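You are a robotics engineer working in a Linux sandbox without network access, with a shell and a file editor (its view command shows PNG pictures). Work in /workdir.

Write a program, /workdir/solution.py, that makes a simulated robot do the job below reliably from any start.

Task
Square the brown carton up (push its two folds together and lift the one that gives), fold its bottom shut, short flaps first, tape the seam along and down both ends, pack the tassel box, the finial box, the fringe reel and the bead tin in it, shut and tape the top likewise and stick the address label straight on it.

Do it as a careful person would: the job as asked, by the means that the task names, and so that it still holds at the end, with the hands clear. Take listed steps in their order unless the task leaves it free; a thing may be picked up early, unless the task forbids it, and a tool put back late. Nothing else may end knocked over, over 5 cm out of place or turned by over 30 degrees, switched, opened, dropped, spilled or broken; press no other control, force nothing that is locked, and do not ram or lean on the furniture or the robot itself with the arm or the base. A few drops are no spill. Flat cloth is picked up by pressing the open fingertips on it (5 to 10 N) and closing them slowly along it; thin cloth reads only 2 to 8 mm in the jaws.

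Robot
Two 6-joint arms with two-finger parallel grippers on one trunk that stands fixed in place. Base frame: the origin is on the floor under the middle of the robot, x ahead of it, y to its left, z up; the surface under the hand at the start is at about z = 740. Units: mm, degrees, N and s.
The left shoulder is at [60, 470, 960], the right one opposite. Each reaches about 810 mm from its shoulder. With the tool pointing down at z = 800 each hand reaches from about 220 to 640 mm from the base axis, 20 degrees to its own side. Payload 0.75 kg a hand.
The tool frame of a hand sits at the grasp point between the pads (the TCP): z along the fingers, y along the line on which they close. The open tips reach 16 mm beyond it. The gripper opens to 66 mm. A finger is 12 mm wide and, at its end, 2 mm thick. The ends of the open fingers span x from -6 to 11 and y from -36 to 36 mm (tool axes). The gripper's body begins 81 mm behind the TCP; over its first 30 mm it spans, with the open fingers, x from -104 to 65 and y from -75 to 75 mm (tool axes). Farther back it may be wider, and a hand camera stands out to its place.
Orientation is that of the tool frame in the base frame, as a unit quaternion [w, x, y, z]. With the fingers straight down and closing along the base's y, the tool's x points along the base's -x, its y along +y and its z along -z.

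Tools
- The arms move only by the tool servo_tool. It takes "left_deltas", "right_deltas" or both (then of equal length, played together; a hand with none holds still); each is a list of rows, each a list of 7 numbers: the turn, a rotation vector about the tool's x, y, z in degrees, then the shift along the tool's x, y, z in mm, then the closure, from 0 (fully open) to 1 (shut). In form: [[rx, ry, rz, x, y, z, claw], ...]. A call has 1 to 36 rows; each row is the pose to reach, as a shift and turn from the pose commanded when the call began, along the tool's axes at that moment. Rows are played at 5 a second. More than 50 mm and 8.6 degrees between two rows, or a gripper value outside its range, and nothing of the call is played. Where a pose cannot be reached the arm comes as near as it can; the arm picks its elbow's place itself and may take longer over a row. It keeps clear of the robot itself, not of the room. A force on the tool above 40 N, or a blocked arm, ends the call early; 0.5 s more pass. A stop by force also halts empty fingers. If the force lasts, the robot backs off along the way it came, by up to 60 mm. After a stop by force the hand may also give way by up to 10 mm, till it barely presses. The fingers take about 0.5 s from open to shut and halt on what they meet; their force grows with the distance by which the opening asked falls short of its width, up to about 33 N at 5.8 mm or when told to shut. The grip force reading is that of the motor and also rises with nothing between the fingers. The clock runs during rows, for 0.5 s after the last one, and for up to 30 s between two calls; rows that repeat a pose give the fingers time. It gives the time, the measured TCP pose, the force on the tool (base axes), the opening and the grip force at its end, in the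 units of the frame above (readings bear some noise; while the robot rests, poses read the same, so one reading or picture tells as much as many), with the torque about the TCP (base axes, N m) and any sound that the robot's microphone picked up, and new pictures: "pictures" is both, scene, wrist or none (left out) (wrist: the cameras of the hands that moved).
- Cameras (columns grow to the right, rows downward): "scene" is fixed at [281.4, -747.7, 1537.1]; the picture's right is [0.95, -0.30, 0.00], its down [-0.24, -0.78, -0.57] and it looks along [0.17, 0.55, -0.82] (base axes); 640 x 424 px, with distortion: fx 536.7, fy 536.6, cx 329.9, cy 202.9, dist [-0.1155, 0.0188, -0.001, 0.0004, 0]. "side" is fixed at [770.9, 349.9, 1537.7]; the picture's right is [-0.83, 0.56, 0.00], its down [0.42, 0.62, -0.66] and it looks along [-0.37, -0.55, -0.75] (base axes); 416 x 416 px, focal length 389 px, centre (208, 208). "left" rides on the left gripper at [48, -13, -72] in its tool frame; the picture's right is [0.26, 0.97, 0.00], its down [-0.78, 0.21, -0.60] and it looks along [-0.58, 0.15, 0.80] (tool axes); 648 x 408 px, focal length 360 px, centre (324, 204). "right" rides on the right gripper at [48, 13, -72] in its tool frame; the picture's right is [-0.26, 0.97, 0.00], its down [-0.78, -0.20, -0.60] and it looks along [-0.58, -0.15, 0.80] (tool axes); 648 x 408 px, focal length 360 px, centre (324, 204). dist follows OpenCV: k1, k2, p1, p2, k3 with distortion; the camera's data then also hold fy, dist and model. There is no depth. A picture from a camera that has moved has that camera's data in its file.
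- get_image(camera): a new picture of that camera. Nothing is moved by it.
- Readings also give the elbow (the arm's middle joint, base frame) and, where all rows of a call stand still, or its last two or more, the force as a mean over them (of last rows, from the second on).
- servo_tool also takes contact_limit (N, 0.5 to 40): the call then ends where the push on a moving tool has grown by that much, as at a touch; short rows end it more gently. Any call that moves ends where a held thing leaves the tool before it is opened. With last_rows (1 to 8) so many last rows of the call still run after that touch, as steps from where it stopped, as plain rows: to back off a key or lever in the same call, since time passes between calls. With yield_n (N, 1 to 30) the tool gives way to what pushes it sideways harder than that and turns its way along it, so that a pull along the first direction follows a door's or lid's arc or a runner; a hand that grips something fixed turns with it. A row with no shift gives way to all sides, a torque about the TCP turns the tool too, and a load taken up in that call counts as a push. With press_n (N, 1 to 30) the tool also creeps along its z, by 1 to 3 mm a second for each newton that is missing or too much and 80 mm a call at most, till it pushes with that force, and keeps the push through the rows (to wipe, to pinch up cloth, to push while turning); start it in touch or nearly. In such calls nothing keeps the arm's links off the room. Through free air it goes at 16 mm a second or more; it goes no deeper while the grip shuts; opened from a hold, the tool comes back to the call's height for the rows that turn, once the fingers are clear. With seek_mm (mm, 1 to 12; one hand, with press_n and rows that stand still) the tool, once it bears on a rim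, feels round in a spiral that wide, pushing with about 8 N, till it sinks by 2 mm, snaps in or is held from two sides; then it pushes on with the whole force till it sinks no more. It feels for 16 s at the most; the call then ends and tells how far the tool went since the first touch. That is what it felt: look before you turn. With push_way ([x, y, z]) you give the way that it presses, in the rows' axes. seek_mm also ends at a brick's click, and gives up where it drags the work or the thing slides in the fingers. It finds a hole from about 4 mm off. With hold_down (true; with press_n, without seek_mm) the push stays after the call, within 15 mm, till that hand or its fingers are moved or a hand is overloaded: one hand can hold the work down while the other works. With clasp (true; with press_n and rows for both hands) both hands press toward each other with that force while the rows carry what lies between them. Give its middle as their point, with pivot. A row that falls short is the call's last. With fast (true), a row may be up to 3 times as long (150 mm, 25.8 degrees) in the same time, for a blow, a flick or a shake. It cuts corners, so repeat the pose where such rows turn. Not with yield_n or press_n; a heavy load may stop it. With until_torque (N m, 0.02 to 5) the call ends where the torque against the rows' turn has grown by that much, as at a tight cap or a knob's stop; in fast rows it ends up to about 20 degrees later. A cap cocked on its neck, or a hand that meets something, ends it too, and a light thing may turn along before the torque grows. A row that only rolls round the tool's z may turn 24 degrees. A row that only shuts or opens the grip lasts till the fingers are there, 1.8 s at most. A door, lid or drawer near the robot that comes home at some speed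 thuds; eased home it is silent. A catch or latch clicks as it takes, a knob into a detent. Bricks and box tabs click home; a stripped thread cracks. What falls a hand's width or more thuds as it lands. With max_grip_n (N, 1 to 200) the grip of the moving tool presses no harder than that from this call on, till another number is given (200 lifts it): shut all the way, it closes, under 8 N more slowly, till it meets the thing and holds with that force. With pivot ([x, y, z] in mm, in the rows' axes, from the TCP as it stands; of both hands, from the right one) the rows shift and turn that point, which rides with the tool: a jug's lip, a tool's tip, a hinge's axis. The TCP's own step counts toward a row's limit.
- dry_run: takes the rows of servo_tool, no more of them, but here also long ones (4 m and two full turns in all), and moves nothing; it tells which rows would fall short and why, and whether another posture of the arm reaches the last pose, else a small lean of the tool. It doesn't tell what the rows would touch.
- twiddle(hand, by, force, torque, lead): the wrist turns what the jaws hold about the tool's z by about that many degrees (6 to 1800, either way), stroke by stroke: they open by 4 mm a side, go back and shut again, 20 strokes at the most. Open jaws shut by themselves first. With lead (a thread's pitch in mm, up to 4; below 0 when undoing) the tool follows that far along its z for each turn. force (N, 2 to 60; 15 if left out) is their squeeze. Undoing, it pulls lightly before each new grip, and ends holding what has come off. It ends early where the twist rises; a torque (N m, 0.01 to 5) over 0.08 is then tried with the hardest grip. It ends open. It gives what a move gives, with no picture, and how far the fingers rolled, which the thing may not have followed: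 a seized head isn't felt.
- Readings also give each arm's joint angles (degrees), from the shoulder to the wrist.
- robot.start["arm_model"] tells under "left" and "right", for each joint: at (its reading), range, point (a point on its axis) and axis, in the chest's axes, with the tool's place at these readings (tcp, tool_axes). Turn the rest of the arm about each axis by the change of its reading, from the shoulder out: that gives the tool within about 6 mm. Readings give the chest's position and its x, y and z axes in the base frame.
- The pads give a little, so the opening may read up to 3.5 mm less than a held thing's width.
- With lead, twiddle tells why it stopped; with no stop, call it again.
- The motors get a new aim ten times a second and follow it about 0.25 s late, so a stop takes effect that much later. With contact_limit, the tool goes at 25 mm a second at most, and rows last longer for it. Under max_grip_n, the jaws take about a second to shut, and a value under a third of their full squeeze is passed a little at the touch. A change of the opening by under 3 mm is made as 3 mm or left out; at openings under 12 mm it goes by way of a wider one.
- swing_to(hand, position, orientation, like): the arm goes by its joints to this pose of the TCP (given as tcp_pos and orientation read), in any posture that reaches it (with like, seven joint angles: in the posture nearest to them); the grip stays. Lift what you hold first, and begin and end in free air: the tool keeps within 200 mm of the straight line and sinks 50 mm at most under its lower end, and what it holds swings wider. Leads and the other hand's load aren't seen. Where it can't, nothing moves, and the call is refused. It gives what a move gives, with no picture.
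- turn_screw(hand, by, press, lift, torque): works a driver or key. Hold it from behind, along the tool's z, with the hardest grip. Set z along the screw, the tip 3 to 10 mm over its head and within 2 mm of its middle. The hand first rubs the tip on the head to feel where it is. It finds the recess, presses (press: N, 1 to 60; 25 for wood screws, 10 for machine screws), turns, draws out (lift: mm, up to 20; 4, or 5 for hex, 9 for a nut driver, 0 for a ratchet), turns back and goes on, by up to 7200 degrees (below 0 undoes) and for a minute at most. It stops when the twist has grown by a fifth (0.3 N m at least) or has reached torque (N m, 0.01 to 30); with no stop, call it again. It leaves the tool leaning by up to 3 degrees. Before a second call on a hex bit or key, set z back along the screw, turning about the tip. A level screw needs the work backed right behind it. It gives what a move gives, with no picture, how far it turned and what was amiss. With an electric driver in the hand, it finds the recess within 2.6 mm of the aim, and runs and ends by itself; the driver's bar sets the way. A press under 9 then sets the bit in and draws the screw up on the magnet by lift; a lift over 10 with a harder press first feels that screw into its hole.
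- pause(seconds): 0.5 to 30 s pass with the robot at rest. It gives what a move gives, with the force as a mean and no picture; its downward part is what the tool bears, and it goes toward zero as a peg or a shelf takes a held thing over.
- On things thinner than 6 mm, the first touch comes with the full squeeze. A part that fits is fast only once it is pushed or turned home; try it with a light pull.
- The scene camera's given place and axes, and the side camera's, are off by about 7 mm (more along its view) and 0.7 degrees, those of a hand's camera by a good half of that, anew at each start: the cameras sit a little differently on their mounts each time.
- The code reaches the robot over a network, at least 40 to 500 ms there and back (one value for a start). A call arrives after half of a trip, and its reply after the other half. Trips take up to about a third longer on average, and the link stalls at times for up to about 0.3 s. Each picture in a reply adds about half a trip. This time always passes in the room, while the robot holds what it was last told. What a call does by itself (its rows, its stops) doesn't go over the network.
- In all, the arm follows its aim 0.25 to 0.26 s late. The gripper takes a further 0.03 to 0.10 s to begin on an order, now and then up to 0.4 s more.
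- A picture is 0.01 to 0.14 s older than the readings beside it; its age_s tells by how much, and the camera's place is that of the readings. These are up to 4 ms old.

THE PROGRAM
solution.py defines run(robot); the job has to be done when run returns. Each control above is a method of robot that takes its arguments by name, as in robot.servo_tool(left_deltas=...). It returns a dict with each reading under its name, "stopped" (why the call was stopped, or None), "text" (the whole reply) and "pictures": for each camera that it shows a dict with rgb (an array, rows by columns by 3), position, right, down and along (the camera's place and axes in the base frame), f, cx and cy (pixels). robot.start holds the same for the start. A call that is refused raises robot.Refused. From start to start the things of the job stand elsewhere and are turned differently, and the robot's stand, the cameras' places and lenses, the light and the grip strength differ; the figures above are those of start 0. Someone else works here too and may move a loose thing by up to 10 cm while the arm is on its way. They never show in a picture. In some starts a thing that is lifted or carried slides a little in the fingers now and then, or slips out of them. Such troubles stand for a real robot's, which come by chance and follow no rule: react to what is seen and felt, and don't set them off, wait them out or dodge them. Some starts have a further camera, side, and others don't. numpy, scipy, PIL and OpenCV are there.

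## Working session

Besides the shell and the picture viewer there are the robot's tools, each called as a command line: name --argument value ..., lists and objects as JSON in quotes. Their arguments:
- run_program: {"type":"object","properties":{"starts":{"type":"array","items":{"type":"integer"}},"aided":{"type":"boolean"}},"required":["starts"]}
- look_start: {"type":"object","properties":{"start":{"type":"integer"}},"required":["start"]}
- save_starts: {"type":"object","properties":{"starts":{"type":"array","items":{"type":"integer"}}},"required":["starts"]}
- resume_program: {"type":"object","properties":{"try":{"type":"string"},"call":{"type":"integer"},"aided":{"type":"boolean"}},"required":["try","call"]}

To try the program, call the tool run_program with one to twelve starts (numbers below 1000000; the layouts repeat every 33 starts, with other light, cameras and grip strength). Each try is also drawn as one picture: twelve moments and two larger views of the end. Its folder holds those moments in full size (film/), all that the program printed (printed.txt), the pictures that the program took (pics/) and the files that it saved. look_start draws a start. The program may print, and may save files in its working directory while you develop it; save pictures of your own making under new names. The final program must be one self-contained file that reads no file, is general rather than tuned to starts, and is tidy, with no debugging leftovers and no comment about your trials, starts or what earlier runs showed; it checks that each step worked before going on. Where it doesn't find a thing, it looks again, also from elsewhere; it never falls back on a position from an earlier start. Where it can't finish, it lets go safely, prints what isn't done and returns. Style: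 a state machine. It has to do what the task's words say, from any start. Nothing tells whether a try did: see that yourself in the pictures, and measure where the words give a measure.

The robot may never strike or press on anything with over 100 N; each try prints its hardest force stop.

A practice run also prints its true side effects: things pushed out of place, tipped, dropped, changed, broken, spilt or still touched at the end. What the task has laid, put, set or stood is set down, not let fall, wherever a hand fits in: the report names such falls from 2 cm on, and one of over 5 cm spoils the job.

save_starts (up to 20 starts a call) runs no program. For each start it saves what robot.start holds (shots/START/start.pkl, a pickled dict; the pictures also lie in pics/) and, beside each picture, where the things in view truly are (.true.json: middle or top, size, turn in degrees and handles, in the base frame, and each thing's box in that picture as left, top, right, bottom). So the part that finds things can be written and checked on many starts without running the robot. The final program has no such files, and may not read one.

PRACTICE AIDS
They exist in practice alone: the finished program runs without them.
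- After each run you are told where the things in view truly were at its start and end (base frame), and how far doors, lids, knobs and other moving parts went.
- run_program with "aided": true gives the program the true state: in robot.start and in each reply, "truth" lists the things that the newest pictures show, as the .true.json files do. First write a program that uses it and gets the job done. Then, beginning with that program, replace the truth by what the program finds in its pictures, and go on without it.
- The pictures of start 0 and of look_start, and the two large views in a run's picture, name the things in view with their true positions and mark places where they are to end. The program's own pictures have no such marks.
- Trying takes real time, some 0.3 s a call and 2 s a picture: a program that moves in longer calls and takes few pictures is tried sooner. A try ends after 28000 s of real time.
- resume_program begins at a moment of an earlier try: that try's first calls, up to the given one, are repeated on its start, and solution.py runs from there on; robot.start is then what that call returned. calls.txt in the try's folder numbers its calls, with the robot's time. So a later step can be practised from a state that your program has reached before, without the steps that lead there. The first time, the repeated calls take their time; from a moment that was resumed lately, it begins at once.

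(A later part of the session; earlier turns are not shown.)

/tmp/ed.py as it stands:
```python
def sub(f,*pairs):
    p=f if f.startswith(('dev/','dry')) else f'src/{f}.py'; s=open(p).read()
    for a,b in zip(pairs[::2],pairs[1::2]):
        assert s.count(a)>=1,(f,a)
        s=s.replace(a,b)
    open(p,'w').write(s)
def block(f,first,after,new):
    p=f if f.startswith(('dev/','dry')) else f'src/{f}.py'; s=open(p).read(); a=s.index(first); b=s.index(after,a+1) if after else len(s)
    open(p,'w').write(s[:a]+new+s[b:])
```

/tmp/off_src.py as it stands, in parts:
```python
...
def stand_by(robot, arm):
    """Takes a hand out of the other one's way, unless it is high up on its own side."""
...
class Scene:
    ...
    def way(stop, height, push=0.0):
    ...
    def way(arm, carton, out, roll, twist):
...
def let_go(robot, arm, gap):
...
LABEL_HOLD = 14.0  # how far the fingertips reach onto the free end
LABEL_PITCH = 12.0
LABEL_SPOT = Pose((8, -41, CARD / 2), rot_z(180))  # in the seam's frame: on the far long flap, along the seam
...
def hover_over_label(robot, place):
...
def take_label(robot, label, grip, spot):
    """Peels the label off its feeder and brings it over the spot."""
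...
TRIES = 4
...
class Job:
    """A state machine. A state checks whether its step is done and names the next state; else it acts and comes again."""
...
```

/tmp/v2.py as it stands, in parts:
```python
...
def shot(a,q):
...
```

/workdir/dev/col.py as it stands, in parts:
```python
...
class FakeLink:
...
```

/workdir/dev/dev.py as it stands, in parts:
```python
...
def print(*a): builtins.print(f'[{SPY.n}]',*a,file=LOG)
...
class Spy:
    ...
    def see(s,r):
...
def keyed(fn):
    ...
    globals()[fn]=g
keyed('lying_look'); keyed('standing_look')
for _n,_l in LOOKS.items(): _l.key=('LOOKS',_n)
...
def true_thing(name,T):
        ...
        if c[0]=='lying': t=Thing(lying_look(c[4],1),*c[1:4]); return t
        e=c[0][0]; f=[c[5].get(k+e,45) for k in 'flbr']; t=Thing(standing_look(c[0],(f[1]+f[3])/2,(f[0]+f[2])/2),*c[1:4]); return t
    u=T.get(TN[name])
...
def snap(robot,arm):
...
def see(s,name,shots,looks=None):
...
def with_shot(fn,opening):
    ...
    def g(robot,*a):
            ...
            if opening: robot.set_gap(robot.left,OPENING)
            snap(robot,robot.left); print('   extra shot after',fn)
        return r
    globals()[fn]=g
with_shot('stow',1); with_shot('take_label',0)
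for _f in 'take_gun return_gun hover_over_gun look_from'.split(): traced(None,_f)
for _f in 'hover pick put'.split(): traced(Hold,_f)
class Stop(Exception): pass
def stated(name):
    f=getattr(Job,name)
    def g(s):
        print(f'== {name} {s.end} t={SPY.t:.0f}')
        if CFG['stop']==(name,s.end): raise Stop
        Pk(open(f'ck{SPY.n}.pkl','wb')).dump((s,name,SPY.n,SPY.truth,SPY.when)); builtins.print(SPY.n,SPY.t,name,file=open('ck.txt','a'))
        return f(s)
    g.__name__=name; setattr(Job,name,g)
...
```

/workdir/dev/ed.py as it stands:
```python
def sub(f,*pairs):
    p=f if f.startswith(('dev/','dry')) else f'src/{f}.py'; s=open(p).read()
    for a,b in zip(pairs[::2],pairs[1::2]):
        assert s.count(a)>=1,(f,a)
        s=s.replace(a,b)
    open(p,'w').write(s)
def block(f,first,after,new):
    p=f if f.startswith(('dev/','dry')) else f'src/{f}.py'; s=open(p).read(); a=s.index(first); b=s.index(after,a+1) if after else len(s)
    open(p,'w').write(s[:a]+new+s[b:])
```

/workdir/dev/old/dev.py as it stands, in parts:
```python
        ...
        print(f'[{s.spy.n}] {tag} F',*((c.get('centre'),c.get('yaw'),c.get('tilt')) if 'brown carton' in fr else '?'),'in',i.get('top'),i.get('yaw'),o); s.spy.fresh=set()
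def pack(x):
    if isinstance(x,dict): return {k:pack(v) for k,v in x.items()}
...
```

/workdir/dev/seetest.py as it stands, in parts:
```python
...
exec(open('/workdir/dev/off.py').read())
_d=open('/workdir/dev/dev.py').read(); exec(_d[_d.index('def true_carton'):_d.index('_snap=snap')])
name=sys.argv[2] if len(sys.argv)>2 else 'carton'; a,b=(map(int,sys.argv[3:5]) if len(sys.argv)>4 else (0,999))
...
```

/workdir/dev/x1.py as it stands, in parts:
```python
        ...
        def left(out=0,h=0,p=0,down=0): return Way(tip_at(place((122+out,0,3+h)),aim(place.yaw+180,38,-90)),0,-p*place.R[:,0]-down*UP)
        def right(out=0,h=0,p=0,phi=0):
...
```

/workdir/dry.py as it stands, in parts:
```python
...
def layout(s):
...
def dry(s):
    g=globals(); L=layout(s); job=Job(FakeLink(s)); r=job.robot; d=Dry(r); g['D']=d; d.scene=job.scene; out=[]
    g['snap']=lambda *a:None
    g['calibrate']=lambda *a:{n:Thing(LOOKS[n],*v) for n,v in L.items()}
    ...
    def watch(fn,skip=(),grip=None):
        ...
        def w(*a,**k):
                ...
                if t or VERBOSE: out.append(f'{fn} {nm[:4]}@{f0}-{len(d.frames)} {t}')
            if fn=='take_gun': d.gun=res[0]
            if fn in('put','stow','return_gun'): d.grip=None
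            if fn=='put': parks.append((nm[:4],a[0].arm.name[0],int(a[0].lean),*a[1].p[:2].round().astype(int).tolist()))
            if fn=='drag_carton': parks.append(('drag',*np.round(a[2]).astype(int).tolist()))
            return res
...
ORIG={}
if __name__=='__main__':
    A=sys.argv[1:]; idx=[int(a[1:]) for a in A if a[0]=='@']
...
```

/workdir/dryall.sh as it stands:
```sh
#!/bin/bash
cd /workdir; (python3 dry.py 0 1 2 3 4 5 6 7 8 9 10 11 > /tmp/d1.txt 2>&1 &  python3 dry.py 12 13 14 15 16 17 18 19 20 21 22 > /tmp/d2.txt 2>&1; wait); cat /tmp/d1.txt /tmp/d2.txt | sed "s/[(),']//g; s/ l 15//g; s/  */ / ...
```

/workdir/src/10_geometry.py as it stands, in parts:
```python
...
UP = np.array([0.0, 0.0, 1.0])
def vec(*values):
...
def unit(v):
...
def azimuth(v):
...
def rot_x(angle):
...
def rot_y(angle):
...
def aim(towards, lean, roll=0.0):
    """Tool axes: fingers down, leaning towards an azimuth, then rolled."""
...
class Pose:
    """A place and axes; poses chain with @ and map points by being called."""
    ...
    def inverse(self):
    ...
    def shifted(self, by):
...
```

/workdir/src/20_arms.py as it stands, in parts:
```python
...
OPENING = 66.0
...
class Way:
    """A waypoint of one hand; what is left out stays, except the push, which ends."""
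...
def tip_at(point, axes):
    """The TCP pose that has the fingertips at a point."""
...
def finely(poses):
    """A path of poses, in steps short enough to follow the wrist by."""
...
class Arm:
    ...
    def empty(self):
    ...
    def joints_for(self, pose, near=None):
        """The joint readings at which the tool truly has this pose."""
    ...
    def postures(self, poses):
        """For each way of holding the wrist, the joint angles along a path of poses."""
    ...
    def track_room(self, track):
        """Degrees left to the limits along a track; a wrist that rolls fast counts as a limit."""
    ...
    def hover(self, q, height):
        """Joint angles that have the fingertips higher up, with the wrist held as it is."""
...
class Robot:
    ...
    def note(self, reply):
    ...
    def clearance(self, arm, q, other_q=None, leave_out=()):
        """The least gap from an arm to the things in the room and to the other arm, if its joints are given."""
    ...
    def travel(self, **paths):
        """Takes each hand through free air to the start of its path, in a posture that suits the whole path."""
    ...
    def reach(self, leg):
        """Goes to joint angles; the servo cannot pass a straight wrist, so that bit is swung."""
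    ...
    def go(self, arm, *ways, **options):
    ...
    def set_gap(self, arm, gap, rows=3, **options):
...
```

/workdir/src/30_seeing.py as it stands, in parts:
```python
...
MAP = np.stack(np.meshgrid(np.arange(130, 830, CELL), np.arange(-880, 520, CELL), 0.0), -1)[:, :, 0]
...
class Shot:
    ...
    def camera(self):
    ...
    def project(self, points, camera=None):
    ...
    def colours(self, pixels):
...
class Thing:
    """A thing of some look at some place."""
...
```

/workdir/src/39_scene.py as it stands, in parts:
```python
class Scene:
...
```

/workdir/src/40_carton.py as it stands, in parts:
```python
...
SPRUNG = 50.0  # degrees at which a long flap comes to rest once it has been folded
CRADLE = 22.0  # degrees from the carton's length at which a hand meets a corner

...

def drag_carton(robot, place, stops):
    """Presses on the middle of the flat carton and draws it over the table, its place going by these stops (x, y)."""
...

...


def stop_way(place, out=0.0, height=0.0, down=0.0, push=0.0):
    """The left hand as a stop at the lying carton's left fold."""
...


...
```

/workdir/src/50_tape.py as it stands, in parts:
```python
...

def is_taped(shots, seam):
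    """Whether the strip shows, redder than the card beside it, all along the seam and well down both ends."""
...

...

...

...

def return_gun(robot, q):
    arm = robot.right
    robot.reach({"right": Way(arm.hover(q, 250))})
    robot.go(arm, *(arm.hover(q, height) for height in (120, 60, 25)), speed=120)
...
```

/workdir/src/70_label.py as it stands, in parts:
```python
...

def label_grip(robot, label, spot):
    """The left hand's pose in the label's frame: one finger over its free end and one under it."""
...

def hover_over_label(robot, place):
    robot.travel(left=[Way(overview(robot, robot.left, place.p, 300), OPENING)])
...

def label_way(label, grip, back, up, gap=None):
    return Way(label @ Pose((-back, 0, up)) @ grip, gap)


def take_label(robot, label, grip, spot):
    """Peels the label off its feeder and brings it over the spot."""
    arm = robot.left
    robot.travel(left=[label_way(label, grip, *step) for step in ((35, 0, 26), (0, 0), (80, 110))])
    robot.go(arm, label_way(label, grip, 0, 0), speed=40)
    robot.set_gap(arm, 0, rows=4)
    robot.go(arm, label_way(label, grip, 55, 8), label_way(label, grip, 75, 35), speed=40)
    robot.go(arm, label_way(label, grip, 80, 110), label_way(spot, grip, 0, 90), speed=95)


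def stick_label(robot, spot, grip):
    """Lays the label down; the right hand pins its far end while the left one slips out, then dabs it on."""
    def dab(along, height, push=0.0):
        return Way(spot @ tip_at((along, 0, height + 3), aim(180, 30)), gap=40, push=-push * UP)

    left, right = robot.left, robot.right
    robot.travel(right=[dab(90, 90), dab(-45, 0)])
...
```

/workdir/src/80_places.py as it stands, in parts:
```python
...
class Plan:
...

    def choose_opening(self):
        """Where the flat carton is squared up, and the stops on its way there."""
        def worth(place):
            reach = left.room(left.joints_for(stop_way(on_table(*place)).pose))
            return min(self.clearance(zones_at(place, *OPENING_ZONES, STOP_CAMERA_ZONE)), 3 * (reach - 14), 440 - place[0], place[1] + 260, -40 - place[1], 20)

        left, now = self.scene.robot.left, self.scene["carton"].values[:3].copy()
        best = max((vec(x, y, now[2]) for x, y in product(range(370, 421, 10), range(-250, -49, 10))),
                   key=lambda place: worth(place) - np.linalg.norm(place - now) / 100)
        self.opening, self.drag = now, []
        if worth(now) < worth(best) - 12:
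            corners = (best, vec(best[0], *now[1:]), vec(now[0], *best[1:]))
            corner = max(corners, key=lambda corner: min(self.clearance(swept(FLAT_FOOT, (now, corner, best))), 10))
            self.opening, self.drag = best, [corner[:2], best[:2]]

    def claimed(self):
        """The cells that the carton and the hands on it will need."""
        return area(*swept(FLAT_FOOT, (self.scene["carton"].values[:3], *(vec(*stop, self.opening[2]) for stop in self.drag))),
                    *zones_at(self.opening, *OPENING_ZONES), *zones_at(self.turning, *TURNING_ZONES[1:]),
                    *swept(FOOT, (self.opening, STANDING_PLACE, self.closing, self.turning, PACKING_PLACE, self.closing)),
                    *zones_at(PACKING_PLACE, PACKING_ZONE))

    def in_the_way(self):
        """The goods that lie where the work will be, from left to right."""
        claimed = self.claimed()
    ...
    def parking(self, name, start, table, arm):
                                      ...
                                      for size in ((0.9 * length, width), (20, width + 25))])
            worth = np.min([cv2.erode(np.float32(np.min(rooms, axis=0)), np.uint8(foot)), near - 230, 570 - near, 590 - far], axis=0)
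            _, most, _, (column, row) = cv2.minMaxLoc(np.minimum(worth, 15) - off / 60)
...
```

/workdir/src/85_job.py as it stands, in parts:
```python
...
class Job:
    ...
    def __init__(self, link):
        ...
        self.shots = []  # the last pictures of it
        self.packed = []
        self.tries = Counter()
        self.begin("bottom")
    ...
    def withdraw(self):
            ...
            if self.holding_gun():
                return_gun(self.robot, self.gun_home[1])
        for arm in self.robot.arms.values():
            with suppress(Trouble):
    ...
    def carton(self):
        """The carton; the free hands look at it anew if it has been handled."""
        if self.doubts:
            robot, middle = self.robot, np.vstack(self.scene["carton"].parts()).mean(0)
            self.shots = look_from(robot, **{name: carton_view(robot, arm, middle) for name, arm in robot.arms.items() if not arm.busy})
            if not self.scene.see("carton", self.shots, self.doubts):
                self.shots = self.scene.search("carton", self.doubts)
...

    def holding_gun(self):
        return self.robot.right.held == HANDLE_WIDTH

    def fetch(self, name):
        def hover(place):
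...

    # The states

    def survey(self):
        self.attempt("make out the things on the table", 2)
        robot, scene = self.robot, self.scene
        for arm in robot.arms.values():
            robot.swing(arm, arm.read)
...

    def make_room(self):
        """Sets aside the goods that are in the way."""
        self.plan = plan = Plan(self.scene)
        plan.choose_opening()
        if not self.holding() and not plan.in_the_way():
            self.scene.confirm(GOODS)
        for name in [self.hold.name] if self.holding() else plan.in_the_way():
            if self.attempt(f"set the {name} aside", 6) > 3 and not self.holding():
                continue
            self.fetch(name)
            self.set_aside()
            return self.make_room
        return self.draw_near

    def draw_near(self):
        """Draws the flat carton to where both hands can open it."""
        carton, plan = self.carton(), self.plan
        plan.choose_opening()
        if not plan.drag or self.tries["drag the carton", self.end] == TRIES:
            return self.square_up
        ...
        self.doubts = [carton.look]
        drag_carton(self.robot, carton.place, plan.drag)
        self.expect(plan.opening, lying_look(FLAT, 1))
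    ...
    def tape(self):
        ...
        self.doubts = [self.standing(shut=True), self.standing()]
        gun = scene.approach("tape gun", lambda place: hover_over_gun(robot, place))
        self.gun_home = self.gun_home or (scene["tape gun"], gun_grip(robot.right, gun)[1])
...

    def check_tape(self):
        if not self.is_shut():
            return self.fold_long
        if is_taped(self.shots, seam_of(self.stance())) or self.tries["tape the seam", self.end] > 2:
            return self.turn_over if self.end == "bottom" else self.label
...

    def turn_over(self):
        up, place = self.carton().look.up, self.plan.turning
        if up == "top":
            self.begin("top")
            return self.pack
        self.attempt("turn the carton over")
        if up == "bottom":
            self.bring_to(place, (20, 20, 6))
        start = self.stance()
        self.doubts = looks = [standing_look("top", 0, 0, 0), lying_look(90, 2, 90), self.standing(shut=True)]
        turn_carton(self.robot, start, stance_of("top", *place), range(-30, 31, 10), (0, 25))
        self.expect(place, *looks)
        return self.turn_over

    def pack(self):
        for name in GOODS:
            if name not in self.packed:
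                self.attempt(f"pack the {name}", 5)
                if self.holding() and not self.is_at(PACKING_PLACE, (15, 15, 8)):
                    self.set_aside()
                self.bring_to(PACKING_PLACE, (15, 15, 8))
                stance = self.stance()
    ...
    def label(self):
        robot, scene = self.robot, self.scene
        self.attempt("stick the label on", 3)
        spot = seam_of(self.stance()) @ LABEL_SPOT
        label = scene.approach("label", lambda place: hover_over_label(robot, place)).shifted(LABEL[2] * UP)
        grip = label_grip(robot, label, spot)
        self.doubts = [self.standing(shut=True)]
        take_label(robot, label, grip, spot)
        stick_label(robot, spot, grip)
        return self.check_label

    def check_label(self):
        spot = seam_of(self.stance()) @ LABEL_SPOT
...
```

```bash
cd /workdir; cat > /tmp/e.py <<'E'
exec(open('dev/ed.py').read())
block('50_tape','def is_taped',None,'''def tape_share(shots, seam):
    """Of the spots along the seam and down its ends that face a camera, the share where the strip shows, redder than the card."""
    def redness(shot, point, offsets):
        red, green, _ = np.median(shot.colours(shot.project(seam(vec(*point) + np.outer(offsets, (0, 1, 0))))), axis=0)
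        return np.log((red + 0.01) / (green + 0.01))

    def shows(shot, point):
        strip = min(redness(shot, point, side * np.arange(3, 10)) for side in (-1, 1))
        return strip > redness(shot, point, np.r_[-58:-42, 42:58]) + 0.035

    spots = [((x, 0, CARD), UP) for x in range(-110, 111, 10)]
    spots += [((side * (LENGTH / 2 + CARD), 0, -down), vec(side, 0, 0)) for side in (-1, 1) for down in (15, 25, 35)]
    votes = [[shows(shot, point) for shot in shots if unit(seam.inverse()(shot.camera().p) - point) @ normal > 0.15]
             for point, normal in spots]
    return sum(map(any, votes)) / max(sum(map(bool, votes)), 1)
''')
sub('40_carton','CRADLE = 22.0','BOTTOM_SEAM = Pose(-LONG_HINGE * UP, rot_x(180))  # in the carton\'s frame\nCRADLE = 22.0')
block('85_job','    def make_room','    def draw_near','''    def make_room(self):
        """Sets aside the goods that are in the way."""
        self.carton()
        self.plan = plan = Plan(self.scene)
        plan.choose_opening()
        if not self.holding() and not plan.in_the_way():
            self.scene.confirm(GOODS)
        names = [name for name in plan.in_the_way() if self.tries[f"set the {name} aside", self.end] < TRIES]
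        if not self.holding() and not names:
            return self.draw_near
        name = self.hold.name if self.holding() else names[0]
        self.attempt(f"set the {name} aside", 2 * TRIES)
        self.fetch(name)
        self.set_aside()
        return self.make_room

''')
sub('85_job','''        carton, plan = self.carton(), self.plan
        plan.choose_opening()
        if not plan.drag''','''        if self.doubts:
            return self.make_room
        carton, plan = self.carton(), self.plan
        if not plan.drag''','if is_taped(self.shots, seam_of(self.stance())) or','if tape_share(self.shots, seam_of(self.stance())) == 1 or',
'''        self.packed = []
''','''        self.packed, self.gun_out = [], False
''')
block('85_job','''        gun = scene.approach("tape gun"''','    def check_tape','''        tape_seam(self.robot, seam, self.fetch_gun())
        return self.put_gun_back

    def put_gun_back(self):
        if self.gun_out:
            self.attempt("put the tape gun back", 6)
            stand_by(self.robot, self.robot.left)
            if not self.holding_gun():
                self.fetch_gun()
            self.lay_gun_down()
        self.doubts = [self.standing(shut=True), self.standing()]
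        return self.check_tape

''')
sub('85_job','''        robot, scene = self.robot, self.scene
        if not robot.left.busy:''','''        if not self.robot.left.busy:''','''                return_gun(self.robot, self.gun_home[1])
''','''                self.lay_gun_down()
''','''    def holding_gun(self):
        return self.robot.right.held == HANDLE_WIDTH

''','','''    # The states
''','''    # The tape gun

    def holding_gun(self):
        return self.robot.right.held == HANDLE_WIDTH

    def fetch_gun(self):
        robot, scene = self.robot, self.scene
        gun = scene.approach("tape gun", lambda place: hover_over_gun(robot, place))
        self.gun_home, self.gun_out = self.gun_home or scene["tape gun"], True
        grip = take_gun(robot, gun)
        scene.forget("tape gun")
        return grip

    def lay_gun_down(self):
        self.scene.forget("tape gun")
        return_gun(self.robot, self.gun_home.place)
        self.scene.note("tape gun", self.gun_home)
        self.gun_out = False

    # The states
''')
sub('50_tape','''def return_gun(robot, q):
    arm = robot.right
''','''def return_gun(robot, gun):
    arm = robot.right
    _, q = gun_grip(arm, gun)
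''')
block('85_job','    def turn_over','    def pack','''    def turn_over(self):
        """The carton's outline is much the same whichever side is up, so the tape has to tell."""
        def tape_seen(look):
            return self.scene.see("carton", self.shots, [look]) and tape_share(self.shots, pose_of(self.stance()) @ BOTTOM_SEAM)

        place, looks = self.plan.turning, [standing_look("top", 0, 0, 0), lying_look(90, 2, 90), self.standing(shut=True)]
        if self.doubts:
            self.carton()
            self.scene.see("carton", self.shots, [max(looks, key=lambda look: min(tape_seen(look), 0.5))])
        if self.carton().look.up == "top":
            self.begin("top")
            return self.pack
        self.attempt("turn the carton over")
        if self.carton().look.up == "bottom":
            self.bring_to(place, (20, 20, 6))
        start, self.doubts = self.stance(), looks
        turn_carton(self.robot, start, stance_of("top", *place), range(-30, 31, 10), (0, 25))
        self.expect(place, *looks)
        return self.turn_over

''')
sub('dev/dev.py',"keyed('lying_look'); ","keyed('lying_look'); keyed('sheet_look'); ","standing_look(c[0],(f[1]+f[3])/2,(f[0]+f[2])/2)","standing_look(c[0],(f[1]+f[3])/2,f[0],f[2])",
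"with_shot('stow',1); ","","snap(robot,robot.left); print('   extra","snap(robot,robot.right); snap(robot,robot.left); print('   extra",
"class Stop(Exception): pass\n","""class Stop(Exception): pass
def told(fn):
    f=globals()[fn]
    def g(*a):
        r=f(*a); print('   ',fn,r); return r
    globals()[fn]=g
told('is_shut'); told('tape_share'); told('fold_short_flaps')
""","'take_gun return_gun hover_over_gun look_from'","'take_gun return_gun hover_over_gun look_from hold_down'")
sub('dry.py',"g['snap']=lambda *a:None","g['snap']=lambda *a:type('S',(),{'shows':lambda *a:True})(); g['is_shut']=lambda *a:True; g['tape_share']=lambda *a:1; g['locate']=lambda sh,l,o,e:Thing(l[0],*e); g['print']=lambda *a:0 if 'askew' in a[0] else __builtins__.print(*a)","d.gun=res[0]","d.gun=res")
E
python3 /tmp/e.py; grep -n "class FakeLink" -A22 dev/col.py | cut -c1-220; grep -n "class Dry" -A32 dev/col.py | cut -c1-220; timeout 500 python3 dry.py 0 18
```

```text
25:class FakeLink:
26-    class Refused(Exception): pass
27-    def __init__(s,n=18): s.start=pickle.load(open(f'/workdir/shots/{n}/start.pkl','rb'))
28-from scipy.spatial import ConvexHull
29-class Hulls:
30-    def __init__(s,parts): s.eq=[ConvexHull(p).equations for p in parts]
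31-    def distance(s,P): return np.min([(P@e[:,:3].T+e[:,3]).max(1) for e in s.eq],axis=0)
32-class Dry:
33-    "makes a Robot kinematic; worst holds the least measures since the last take()"
34-    def __init__(d,r,fine=True):
35-        d.r=r; d.worst={}; d.rows=0; d.calls=0; d.skip=set(); d.frames=[]; d.fine=fine; d.gun=None; d.grip=None
36-        r.move=d.move; r.swing=lambda a,q:d.move({a.name:Way(q)},swing=True)
37-    def low(d,k,v):
38-        if v<d.worst.get(k,1e9): d.worst[k]=v
39-    def move(d,*legs,speed=200.,spin=37.,may_stop=False,swing=False,**kw):
40-        r=d.r; arms,rows=r.plan(legs,speed,spin); assert spin<=39 and speed<=220
41-        for i,row in enumerate(rows):
42-            for a in arms:
43-                d.low('jerk'+a.name[0],40-np.abs(row[a.name][0]-a.goal).max())
44-                a.goal,a.gap_goal,a.push=row[a.name]; a.read=a.goal; a.gap=max(a.gap_goal,d.grip or 0) if d.grip else a.gap_goal; d.low('room'+a.name[0],a.room(a.goal))
45-                if not swing: d.low('j5'+a.name[0],abs(a.goal[4])+2)
46-            if not d.fine: continue
47-            cl={}
32:class Dry:
33-    "makes a Robot kinematic; worst holds the least measures since the last take()"
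34-    def __init__(d,r,fine=True):
35-        d.r=r; d.worst={}; d.rows=0; d.calls=0; d.skip=set(); d.frames=[]; d.fine=fine; d.gun=None; d.grip=None
36-        r.move=d.move; r.swing=lambda a,q:d.move({a.name:Way(q)},swing=True)
37-    def low(d,k,v):
38-        if v<d.worst.get(k,1e9): d.worst[k]=v
39-    def move(d,*legs,speed=200.,spin=37.,may_stop=False,swing=False,**kw):
40-        r=d.r; arms,rows=r.plan(legs,speed,spin); assert spin<=39 and speed<=220
41-        for i,row in enumerate(rows):
42-            for a in arms:
43-                d.low('jerk'+a.name[0],40-np.abs(row[a.name][0]-a.goal).max())
44-                a.goal,a.gap_goal,a.push=row[a.name]; a.read=a.goal; a.gap=max(a.gap_goal,d.grip or 0) if d.grip else a.gap_goal; d.low('room'+a.name[0],a.room(a.goal))
45-                if not swing: d.low('j5'+a.name[0],abs(a.goal[4])+2)
46-            if not d.fine: continue
47-            cl={}
48-            for a in r.arms.values():
49-                T=a.aimed; cl[a.name]={k:T(v) for k,v in hand_points(a.gap).items()}; cl[a.name]['arm']=arm_points(a,a.goal)
50-                if a.load[0] and d.gun: cl[a.name]['gun']=T(d.gun.inverse()(gun_points()))
51-                if a not in arms: continue
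52-                for k,P in cl[a.name].items():
53-                    for n,s in r.things.items():
54-                        if n in d.skip or (k in('finger','gun') and n in('table','carton')): continue
55-                        x=s.distance(P).min()
56-                        if x<8 and n in ('tape gun','fringe reel','bead tin') and hasattr(d,'scene'): x=max(x,Hulls(d.scene[n].parts() if n!='bead tin' else [d.scene[n].place(drum((0,0,17),(54,54,34)))]).distance(P).m
57-                        d.low(f'{a.name[0]}.{k}/{n}',x+3*(n=='table'))
58-            d.low('l/r',cKDTree(np.vstack(list(cl['left'].values()))).query(np.vstack(list(cl['right'].values())),distance_upper_bound=30)[0].min())
59-        d.rows+=len(rows)+3; d.calls+=(len(rows)+35)//36
60-        d.frames.append(({a.name:(a,a.goal,a.gap_goal) for a in r.arms.values()},dict(r.things)))
61-        return {'stopped':None}
62-    def take(d,limit=8):
63-        w,d.worst=d.worst,{}
64-        return ' '.join(f'{k}:{v:.0f}' for k,v in sorted(w.items(),key=lambda kv:kv[1]) if v<limit)Traceback (most recent call last):
  File "/tmp/e.py", line 87, in <module>
    sub('50_tape','''def return_gun(robot, q):
    ~~~^^^^^^^^^^^^^^^^^^^^^^^^^^^^^^^^^^^^^^^
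        arm = robot.right
        ^^^^^^^^^^^^^^^^^
    ...<2 lines>...
        _, q = gun_grip(arm, gun)
        ^^^^^^^^^^^^^^^^^^^^^^^^^
    ''')
    ^^^^
  File "<string>", line 4, in sub
AssertionError: ('50_tape', 'def return_gun(robot, q):\n    arm = robot.right\n')
Traceback (most recent call last):
  File "/workdir/dry.py", line 56, in <module>
    for s in [int(a) for a in A if a.isdigit()]: job,d=dry(s)
                                                       ~~~^^^
  File "/workdir/dry.py", line 42, in dry
    for fn in ('look_from','hover','pick','put','hover_over_gun','return_gun'): watch(fn)
                                                                                ~~~~~^^^^
  File "/workdir/dry.py", line 25, in watch
    meth=fn in('hover','pick','put'); f=ORIG.setdefault(fn,getattr(Hold,fn) if meth else g[fn])
                                                                                         ~^^^^
KeyError: 'return_gun'
```

```bash
cd /workdir; python3 - <<'E'
s=open('src/50_tape.py').read()
s=s.replace('def tape_share(','''def return_gun(robot, q):
    arm = robot.right
    robot.reach({"right": Way(arm.hover(q, 250))})
    robot.go(arm, *(arm.hover(q, height) for height in (120, 60, 25)), speed=120)
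    robot.go(arm, arm.hover(q, 0), speed=30)
    let_go(robot, arm, OPENING)
    robot.go(arm, *(arm.hover(q, height) for height in (25, 60, 120, 200)), speed=120)


def tape_share(''')
open('src/50_tape.py','w').write(s)
e=open('/tmp/e.py').read()
exec(open('dev/ed.py').read())
exec(e[e.index("sub('50_tape','''def return_gun"):])
E
timeout 550 ./dryall.sh
```

```text
#0 683s 236c cpu19 open [ 370. -210. 90.] E [ 392. -160.] turn [ 378. -170.] [fini 510 165 tass 340 228 frin 565 240 drag [370 -210] [370 -210]]
 slide_carton @118-120 l.cam/label:6
 take_label @213-220 l.cam/carton:-2
#1 703s 240c cpu19 open [ 400. -120. 90.] E [ 392. -160.] turn [ 388. -150.] [fini 452 315 frin l 25 552 340 tass 482 400 drag [400 -115] [400 -120]]
 return_gun @106-111 r.gun/leaflet:-31
 take_gun @196-199 r.gun/leaflet:-31
 return_gun @214-219 r.gun/leaflet:-31
#2 683s 237c cpu19 open [ 370. -180. 80.] E [ 392. -160.] turn [ 388. -150.] [bead 338 190 fini 438 212 tass 478 292 drag [370 -180] [370 -180]]
 start_folds @43-49 l.d405/label:-6
 square_carton @50-57 l.d405/label:-8
 turn_carton @58-62 l.cam/label:-1
 turn_carton @119-121 l.d405/bead tin:3
 slide_carton @122-124 l.cam/label:2
#3 680s 236c cpu20 open [ 386. -198. 106.] E [ 392. -160.] turn [ 388. -150.] [tass 395 198 frin 290 232 bead 490 235 fini 572 248]
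 slide_carton @122-124 l.cam/label:2
 take_label @217-222 l.cam/carton:4
#4 699s 247c cpu20 open [ 370. -230. 101.] E [ 392. -160.] turn [ 368. -210.] [fini 288 148 bead 425 190 tass r 15 295 -32 tass 335 235 drag [370 -230] [370 -230]]
 slide_carton @129-131 l.cam/label:2
 take_label @224-231 l.cam/carton:-2 l.rail/carton:-2 l.motor/carton:6
#5 683s 236c cpu21 open [ 400. -150. 90.] E [ 392. -160.] turn [ 388. -150.] [fini 395 198 frin 470 132 tass 450 270 drag [400 -150] [400 -150]]
label: the left arm cannot reach [546. 165. 831.]
#6 609s 215c cpu20 open [ 409. -126. 107.] E [ 392. -160.] turn [ 388. -150.] [fini 370 202 tass 460 240 frin 558 282]
#7 679s 228c cpu20 open [ 380. -150. 82.] E [ 392. -160.] turn [ 388. -150.] [frin 522 275 tass 588 340 drag [461 -150] [380 -150]]
 slide_carton @113-115 l.cam/label:6
 take_label @208-213 l.cam/carton:-2 l.motor/carton:-0 rooml:4
#8 678s 236c cpu20 open [ 400. -150. 90.] E [ 392. -160.] turn [ 388. -150.] [fini 350 200 tass 558 225 frin 470 135 drag [400 -150] [400 -150]]
#9 692s 245c cpu20 open [ 410. -150. 99.] E [ 392. -160.] turn [ 388. -150.] [fini 435 168 frin 338 198 bead l 25 535 185 tass 468 252 drag [410 -150] [410 -150]]
 pick bead@29-32 rooml:7
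 take_label @222-229 rooml:5 l.cam/carton:8
#10 685s 236c cpu21 open [ 400. -150. 90.] E [ 392. -160.] turn [ 388. -150.] [fini 502 195 tass 542 275 frin 468 112 drag [400 -150] [400 -150]]
 pick frin@29-32 rooml:7
label: the left arm cannot reach [571. 22. 942.]
#11 646s 221c cpu22 open [ 370. -190. 86.] E [ 392. -160.] turn [ 388. -150.] [bead 462 130 tass 465 220 frin l 25 570 252 drag [370 -190] [370 -190]]
#12 666s 227c cpu19 open [ 370. -210. 90.] E [ 392. -160.] turn [ 378. -170.] [fini 342 242 tass 505 170 drag [370 -210] [370 -210]]
 turn_carton @106-108 l.d405/fringe reel:2
 slide_carton @109-111 l.cam/label:6
 take_label @204-211 l.cam/carton:-2
label: the left arm cannot reach [580. 30. 938.]
#13 642s 225c cpu18 open [ 370. -170. 91.] E [ 392. -160.] turn [ 388. -150.] [bead 465 128 fini 498 212 frin 578 272 drag [370 -170] [370 -170]]
#14 690s 245c cpu20 open [ 370. -200. 99.] E [ 392. -160.] turn [ 378. -160.] [bead 450 150 fini 312 185 tass 392 232 frin 535 185 drag [370 -200] [370 -200]]
 turn_carton @124-126 l.d405/finial box:7
#15 687s 236c cpu20 open [ 370. -190. 90.] E [ 392. -160.] turn [ 388. -150.] [fini 342 198 tass 545 202 frin 480 122 drag [370 -190] [370 -190]]
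#16 681s 232c cpu20 open [ 380. -170. 104.] E [ 392. -160.] turn [ 388. -150.] [fini 330 198 frin 505 228 tass 345 300 drag [380 -170] [380 -170]]
 take_label @213-218 l.cam/carton:7
#17 650s 218c cpu19 open [ 400. -120. 92.] E [ 392. -160.] turn [ 388. -130.] [tass 412 282 drag [400 -120] [400 -120]]
 turn_carton @97-99 r.d405/tape gun:7
 hover frin@127-128 l.cam/carton:5 l.rail/carton:7
 pick frin@128-131 l.cam/carton:5 l.rail/carton:6
#18 675s 228c cpu21 open [ 380. -150. 90.] E [ 392. -160.] turn [ 388. -150.] [tass 410 318 frin 292 175 drag [380 -150] [380 -150]]
 turn_carton @49-53 l.cam/label:6
 turn_carton @110-112 l.d405/fringe reel:2 r.d405/tape gun:8
 slide_carton @113-115 l.cam/label:3
#19 653s 226c cpu19 open [ 414. -144. 110.] E [ 392. -155.] turn [ 388. -150.] [tass 395 285 frin 365 195]
 turn_carton @105-107 r.d405/tape gun:0
#20 679s 233c cpu20 open [ 370. -110. 86.] E [ 380. -135.] turn [ 368. -100.] [tass 270 245 frin 408 235 drag [370 -110] [370 -110]]
 put tass@14-19 l.cam/platform:-3 l.rail/platform:-2
 start_folds @34-40 l.d405/label:2
 square_carton @41-48 l.d405/label:2
 turn_carton @110-112 r.d405/tape gun:-1
 slide_carton @113-117 l.cam/label:3
 pick tass@121-124 l.cam/platform:-3 l.rail/platform:0
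#21 662s 223c cpu19 open [420. -80. 95.] E [ 392. -160.] turn [ 388. -130.] [tass 478 310 frin 580 358 drag [420 -80] [420 -80]]
 return_gun @93-98 r.gun/leaflet:-41
 take_gun @179-182 r.gun/leaflet:-40
 return_gun @197-202 r.gun/leaflet:-41
label: the left arm cannot reach [395. -51. 935.]
#22 651s 224c cpu20 open [ 370. -180. 90.] E [ 392. -160.] turn [ 388. -150.] [tass 338 202 bead 508 200 fini 422 242 drag [370 -180] [370 -180]]
 slide_carton @118-120 l.cam/label:2
 take_label @213-217 l.cam/carton:-2
```

```bash
cd /workdir; cat > /tmp/a.py <<'E'
import sys; sys.argv=sys.argv[:1]
exec(open('/workdir/dry.py').read().split("if __name__")[0])
def options(robot,label,spot):
    arm=robot.left; out=[]
    for skew,roll,pitch in product(range(-50,41,10),(90,-90),(12,)):
        grip=tip_at((LABEL_HOLD - LABEL[0] / 2, 0, 0), rot_y(pitch) @ aim(skew, 90, roll)); m=[]; sg=[]
        for path in ([label@Pose((-35,0,0)),label,label @ Pose((-55, 0, 8)), label @ Pose((-80, 0, 110))],[spot@Pose((0,0,90)),spot@Pose((0,0,22)),spot@Pose((-60,0,45)),spot@Pose((-110,0,110))]):
            tr=max(arm.postures(finely([p@grip for p in path])),key=arm.track_room)
            m+=[arm.track_room(tr),np.abs(tr[:,4]).min()-5]; sg.append(np.sign(tr[0,4]))
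            if len(m)==2: m.append(min(robot.clearance(arm,q,leave_out=('table','label')) for q in tr))
        out.append((min(*m,15)-abs(skew)/20,skew,roll,np.round(m).astype(int).tolist(),sg[0]==sg[1]))
    return max(out)
for s in range(23):
    L=layout(s); job=Job(FakeLink(s)); r=job.robot; r.left.gap_goal=13
    for n,v in L.items():
        if n in('label','tape gun','carton'): job.scene.note(n,Thing(LOOKS[n],*v))
    p=Plan(job.scene); o=f"{s} {L['label'].round()}"
    for dy in (0,-50):
        pl=p.closing+(0,dy,0); job.scene.note('carton',Thing(standing_look('top',90,90,90),*pl))
        w=options(r,on_table(*L['label']).shifted(75*UP),seam_of(stance_of('top',*pl))@LABEL_SPOT)
        o+=f" | {w[0]:.0f} {w[1]} {w[2]} {w[3]} {'' if w[4] else 'FLIP'} c{p.clearance(zones_at(pl,*CLOSING_ZONES)):.0f}"
    print(o.replace(',',''))
E
python3 /tmp/a.py
```

```text
0 [540.  30.   0.] | 14 -30 -90 [21 44 20 24 34]  c60 | 14 -10 -90 [17 51 21 21 18]  c60
1 [531. 193.  12.] | 15 0 90 [24 64 17 27 26]  c32 | 15 0 90 [24 64 17 20 22]  c-12
2 [510.  83. -21.] | 14 -10 90 [28 48 24 27 24]  c24 | 14 -10 90 [28 48 24 21 18]  c35
3 [524. 100.   8.] | 14 -30 90 [25 51 15 24 34]  c50 | 14 -30 90 [25 51 15 19 28]  c60
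4 [515.  11.   3.] | 13 -40 90 [21 44 19 21 42]  c33 | 13 -40 90 [21 44 29 15 37]  c35
5 [590.  80.   0.] | 15 0 -90 [15 53 15 27 26]  c60 | 15 0 90 [15 53 28 20 22]  c60
6 [617. 153.  34.] | 14 -30 -90 [15 54 51 24 34]  c55 | 14 -30 90 [15 54 49 19 28]  c9
7 [546. 135.  25.] | 14 -20 -90 [20 60 21 26 27]  c39 | 14 -10 90 [16 66 16 21 18]  c-5
8 [590.  80.   0.] | 15 0 -90 [15 53 15 27 26]  c60 | 15 0 90 [15 53 28 20 22]  c55
9 [629. -56.  -2.] | 2 -50 -90 [5 27 16 16 52]  c60 | 4 -40 -90 [6 25 31 15 37]  c60
10 [590.  80.   0.] | 15 0 -90 [15 53 15 27 26]  c60 | 15 0 90 [15 53 28 20 22]  c48
11 [574.  25.  19.] | -18 -50 -90 [16 40 -15 16 52]  c60 | 13 -40 -90 [15 45 16 15 37]  c60
12 [540.  30.   0.] | 14 -30 -90 [21 44 20 24 34]  c60 | 14 -10 -90 [17 51 21 21 18]  c60
13 [576.  50.  19.] | 7 -50 -90 [18 42 10 16 52]  c60 | 13 -30 -90 [15 49 22 19 28]  c35
14 [541.  40. -32.] | 15 0 90 [24 43 38 27 26]  c52 | 15 0 90 [24 43 61 20 22]  c60
15 [573.  32.   7.] | 13 -40 -90 [18 40 15 21 42]  c60 | 14 -20 -90 [15 47 27 21 20]  c60
16 [559.  98.  11.] | 14 -20 -90 [21 53 31 26 27]  c60 | 14 -10 90 [18 57 30 21 18]  c47
17 [579. 127.  11.] | 15 0 -90 [16 61 26 27 26]  c20 | 15 0 90 [16 61 34 20 22]  c-20
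18 [540. 130.   0.] | 15 0 90 [23 58 19 27 26]  c33 | 15 0 90 [23 58 19 20 22]  c-5
19 [568. 132. -17.] | 15 0 90 [26 49 55 27 27]  c23 | 15 0 90 [26 49 55 21 23]  c-18
20 [522. 163.  14.] | 13 -40 90 [27 53 18 24 45]  c-14 | 14 10 90 [17 73 21 22 33] FLIP c-54
21 [598. 219.  14.] | 15 0 90 [21 59 68 27 26]  c24 | 15 0 90 [21 59 79 20 22]  c-13
22 [552.  68.  26.] | 5 -50 -90 [19 47 8 16 52]  c60 | 14 -30 -90 [15 55 18 19 28]  c60
```

```bash
cd /workdir; cat > /tmp/e.py <<'E'
exec(open('dev/ed.py').read())
block('70_label','def label_grip','def hover_over_label','''PEELING = ((35, 0), (0, 0), (55, 8), (75, 35), (80, 110))  # back and up from the label's place
LAYING = ((0, 90), (0, 22), (60, 45), (110, 110))


def label_way(label, grip, back, up, gap=None):
    return Way(label @ Pose((-back, 0, up)) @ grip, gap)


def label_grip(robot, label, spot):
    """The left hand's pose in the label's frame, with one finger over its free end and one under it; and the room it has."""
    def ease(grip):
        peeling, laying = (max(arm.postures(finely([label_way(place, grip, *step).pose for step in steps])), key=arm.track_room)
                           for place, steps in ((label, PEELING), (spot, LAYING)))
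        free = min(robot.clearance(arm, q, leave_out=("table", "label")) for q in peeling)
        room = min(min(arm.track_room(track) + 5, np.abs(track[:, 4]).min() - 5) for track in (peeling, laying))
        return min(room, free, 15) - abs(azimuth(grip.R[:, 2])) / 20 - 3 * (peeling[0, 4] * laying[0, 4] < 0)

    arm = robot.left
    grip = max((tip_at((LABEL_HOLD - LABEL[0] / 2, 0, 0), rot_y(LABEL_PITCH) @ aim(skew, 90, roll))
                for skew, roll in product(range(-50, 31, 10), (90, -90))), key=ease)
    return grip, ease(grip)


''')
block('70_label','def label_way(label, grip, back, up, gap=None):\n    return Way(label @ Pose((-back, 0, up)) @ grip, gap)\n\n\ndef take_label','def stick_label','''def take_label(robot, label, grip, spot):
    """Peels the label off its feeder and brings it over the spot."""
    arm = robot.left
    before, at, *away = path = [label_way(label, grip, *step) for step in PEELING]
    before.gap = 26
    robot.travel(left=path)
    robot.go(arm, at, speed=40)
    robot.set_gap(arm, 0, rows=4)
    robot.go(arm, *away[:-1], speed=40)
    robot.go(arm, away[-1], speed=95)
    arm.carried = np.array([(*grip.inverse()((along, 0, 0)), 45) for along in (-10, 25)])
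    robot.travel(left=[label_way(spot, grip, *step) for step in LAYING])
    arm.empty()


''')
sub('70_label','along the seam\n\n\nPEELING','along the seam\nPEELING')
sub('85_job','''        self.attempt("stick the label on", 3)
        spot = seam_of(self.stance()) @ LABEL_SPOT
        label = scene.approach("label", lambda place: hover_over_label(robot, place)).shifted(LABEL[2] * UP)
        grip = label_grip(robot, label, spot)
''','''        spot = seam_of(self.stance()) @ LABEL_SPOT
        label = scene.approach("label", lambda place: hover_over_label(robot, place)).shifted(LABEL[2] * UP)
        grip, ease = label_grip(robot, label, spot)
        aside = self.plan.closing - (0, 50, 0)
        if ease < 9 and self.carton().values[1] > aside[1] + 20 and self.plan.clearance(zones_at(aside, *CLOSING_ZONES)) > 5:
            self.bring_to(aside)
            return self.label
        self.attempt("stick the label on", 3)
''')
block('40_carton','def drag_carton','def stop_way','''def drag_carton(robot, start, stops):
    """Presses on the middle of the flat carton and draws it over the table, from its place by these others."""
    def way(place, height, push=0.0):
        middle = ((LENGTH - FLAT_LENGTH) / 2, 0, height)
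        return Way(on_table(*place) @ tip_at(middle, aim(30 - start[2], 0)), OPENING, -push * UP)

    arm = robot.right
    robot.travel(right=[way(start, 60), way(start, 10), way(stops[-1], 10)])
    robot.go(arm, way(start, 11), way(start, 9, 9), *(way(stop, 9, 9) for stop in stops), way(stops[-1], 14), speed=60, spin=15)
    robot.go(arm, way(stops[-1], 70))


''')
sub('85_job','drag_carton(self.robot, carton.place, plan.drag)','drag_carton(self.robot, carton.values[:3], plan.drag)')
block('80_places','    def choose_opening','    def in_the_way','''    def choose_opening(self):
        """Where the flat carton is squared up, and the places on its way there."""
        def worth(place):
            reach = left.room(left.joints_for(stop_way(on_table(*place)).pose))
            free = self.clearance(zones_at(place, *OPENING_ZONES, STOP_CAMERA_ZONE))
            return min(free, 3 * (reach - 14), 440 - place[0], place[1] + 260, -40 - place[1], 20)

        left, now = self.scene.robot.left, self.scene["carton"].values[:3].copy()
        places = product(range(370, 421, 10), range(-250, -49, 10), (now[2], 88, 96, 104))
        best = max((vec(*place) for place in places), key=lambda place: worth(place) - np.linalg.norm((place - now) * (1, 1, 8)) / 100)
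        self.opening, self.drag = now, []
        if worth(now) < worth(best) - 12:
            corners = (best, vec(best[0], *now[1:]), vec(now[0], best[1], now[2]), vec(*best[:2], now[2]))
            corner = max(corners, key=lambda corner: min(self.clearance(swept(FLAT_FOOT, (now, corner, best))), 10))
            self.opening, self.drag = best, [corner, best]

    def claimed(self):
        """The cells that the carton and the hands on it will need."""
        return area(*swept(FLAT_FOOT, (self.scene["carton"].values[:3], *self.drag)),
                    *zones_at(self.opening, *OPENING_ZONES), *zones_at(self.turning, *TURNING_ZONES[1:]),
                    *swept(FOOT, (self.opening, STANDING_PLACE, self.closing, self.turning, PACKING_PLACE, self.closing)),
                    *zones_at(PACKING_PLACE, PACKING_ZONE))

''')
sub('80_places','near - 230, 570 - near, 590 - far], axis=0)','near - 230, 570 - near, 590 - far,\n                            MAP[..., 0] - 285], axis=0)')
sub('dry.py',"*np.round(a[2]).astype(int).tolist()","*np.round(a[2][-1]).astype(int).tolist()")
E
python3 /tmp/e.py; timeout 560 ./dryall.sh | cut -c1-150
```

```text
#0 684s 237c cpu26 open [ 370. -210. 104.] E [ 392. -160.] turn [ 378. -170.] [fini 510 165 tass 340 228 frin 565 240 drag 370 -210 104]
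 slide_carton @118-120 l.cam/label:6
#1 695s 237c cpu26 open [ 410. -120. 88.] E [ 392. -160.] turn [ 388. -150.] [fini 452 315 tass 568 342 drag 410 -120 88 frin l 25 455 315]
 return_gun @97-102 r.gun/leaflet:-31
 take_gun @192-195 r.gun/leaflet:-31
 return_gun @210-215 r.gun/leaflet:-31
#2 673s 234c cpu24 open [ 380. -180. 104.] E [ 392. -160.] turn [ 388. -150.] [bead 338 190 fini 438 212 tass 478 292 drag 380 -180 104]
 turn_carton @115-117 l.d405/bead tin:3
 slide_carton @118-120 l.cam/label:2
#3 680s 241c cpu23 open [ 386. -198. 106.] E [ 392. -160.] turn [ 388. -150.] [tass 395 198 frin 300 242 bead 490 235 fini 572 248]
 slide_carton @122-124 l.cam/label:2
#4 700s 248c cpu24 open [ 370. -230. 101.] E [ 392. -160.] turn [ 368. -210.] [fini 300 155 bead 425 190 tass r 15 300 -30 tass 345 245 drag 370 -230 
 slide_carton @129-131 l.cam/label:2
#5 683s 237c cpu22 open [ 400. -150. 90.] E [ 392. -160.] turn [ 388. -150.] [fini 395 198 frin 470 132 tass 450 270 drag 400 -150 90]
#6 656s 233c cpu20 open [ 409. -126. 107.] E [ 392. -160.] turn [ 388. -150.] [fini 370 202 tass 460 240 frin 558 282]
#7 694s 234c cpu21 open [ 380. -150. 82.] E [ 392. -160.] turn [ 388. -150.] [frin 522 275 tass 588 340 drag 380 -150 82]
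 slide_carton @113-115 l.cam/label:6
#8 678s 237c cpu21 open [ 400. -150. 90.] E [ 392. -160.] turn [ 388. -150.] [fini 350 200 tass 558 225 frin 470 135 drag 400 -150 90]
#9 723s 255c cpu21 open [ 420. -150. 104.] E [ 392. -160.] turn [ 388. -150.] [fini 435 168 frin 338 198 bead l 25 535 185 tass 468 252 drag 420 -150 
 pick bead@29-32 rooml:7
 take_label @230-238 rooml:6
#10 685s 237c cpu20 open [ 400. -150. 90.] E [ 392. -160.] turn [ 388. -150.] [fini 502 195 tass 542 275 frin 468 112 drag 400 -150 90]
 pick frin@29-32 rooml:7
#11 715s 243c cpu21 open [ 370. -180. 96.] E [ 392. -160.] turn [ 388. -150.] [bead 462 130 tass 465 220 frin l 25 570 252 drag 370 -180 96]
#12 667s 228c cpu25 open [ 370. -210. 104.] E [ 392. -160.] turn [ 378. -170.] [fini 342 242 tass 505 170 drag 370 -210 104]
 turn_carton @106-108 l.d405/fringe reel:2
 slide_carton @109-111 l.cam/label:6
#13 706s 246c cpu27 open [ 370. -170. 91.] E [ 392. -160.] turn [ 388. -150.] [bead 465 128 fini 498 212 frin 578 272 drag 370 -170 91]
#14 690s 246c cpu25 open [ 370. -200. 99.] E [ 392. -160.] turn [ 378. -160.] [bead 450 150 fini 312 185 tass 392 232 frin 535 185 drag 370 -200 99]
 turn_carton @124-126 l.d405/finial box:7
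#15 684s 237c cpu24 open [ 370. -180. 96.] E [ 392. -160.] turn [ 388. -150.] [fini 342 198 tass 545 202 frin 480 122 drag 370 -180 96]
#16 683s 237c cpu23 open [ 380. -170. 104.] E [ 392. -160.] turn [ 388. -150.] [fini 330 198 frin 505 228 tass 345 300 drag 380 -170 104]
#17 650s 216c cpu20 open [ 400. -120. 92.] E [ 392. -160.] turn [ 388. -130.] [tass 412 282 drag 400 -120 92]
 turn_carton @97-99 r.d405/tape gun:7
 hover frin@127-128 l.cam/carton:5 l.rail/carton:7
 pick frin@128-131 l.cam/carton:5 l.rail/carton:6
#18 673s 228c cpu21 open [ 380. -150. 90.] E [ 392. -160.] turn [ 388. -150.] [tass 410 318 frin 530 270 drag 380 -150 90]
 turn_carton @49-53 l.cam/label:6
 turn_carton @110-112 r.d405/tape gun:8
 slide_carton @113-115 l.cam/label:3
#19 653s 227c cpu20 open [ 414. -144. 110.] E [ 392. -155.] turn [ 388. -150.] [tass 395 285 frin 365 195]
 turn_carton @105-107 r.d405/tape gun:0
#20 688s 238c cpu21 open [ 370. -110. 86.] E [ 380. -135.] turn [ 368. -100.] [tass 465 295 frin 572 320 drag 370 -110 86]
 start_folds @34-40 l.d405/label:2
 square_carton @41-48 l.d405/label:2
 turn_carton @110-112 r.d405/tape gun:-1
 slide_carton @113-117 l.cam/label:3
#21 663s 224c cpu20 open [420. -80. 95.] E [ 392. -160.] turn [ 388. -130.] [tass 478 310 frin 580 358 drag 420 -80 95]
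 return_gun @93-98 r.gun/leaflet:-41
 take_gun @179-182 r.gun/leaflet:-40
 return_gun @197-202 r.gun/leaflet:-41
#22 704s 242c cpu21 open [ 370. -180. 96.] E [ 392. -160.] turn [ 388. -150.] [tass 338 202 bead 508 200 fini 422 242 drag 370 -180 96]
 slide_carton @118-120 l.cam/label:2
```

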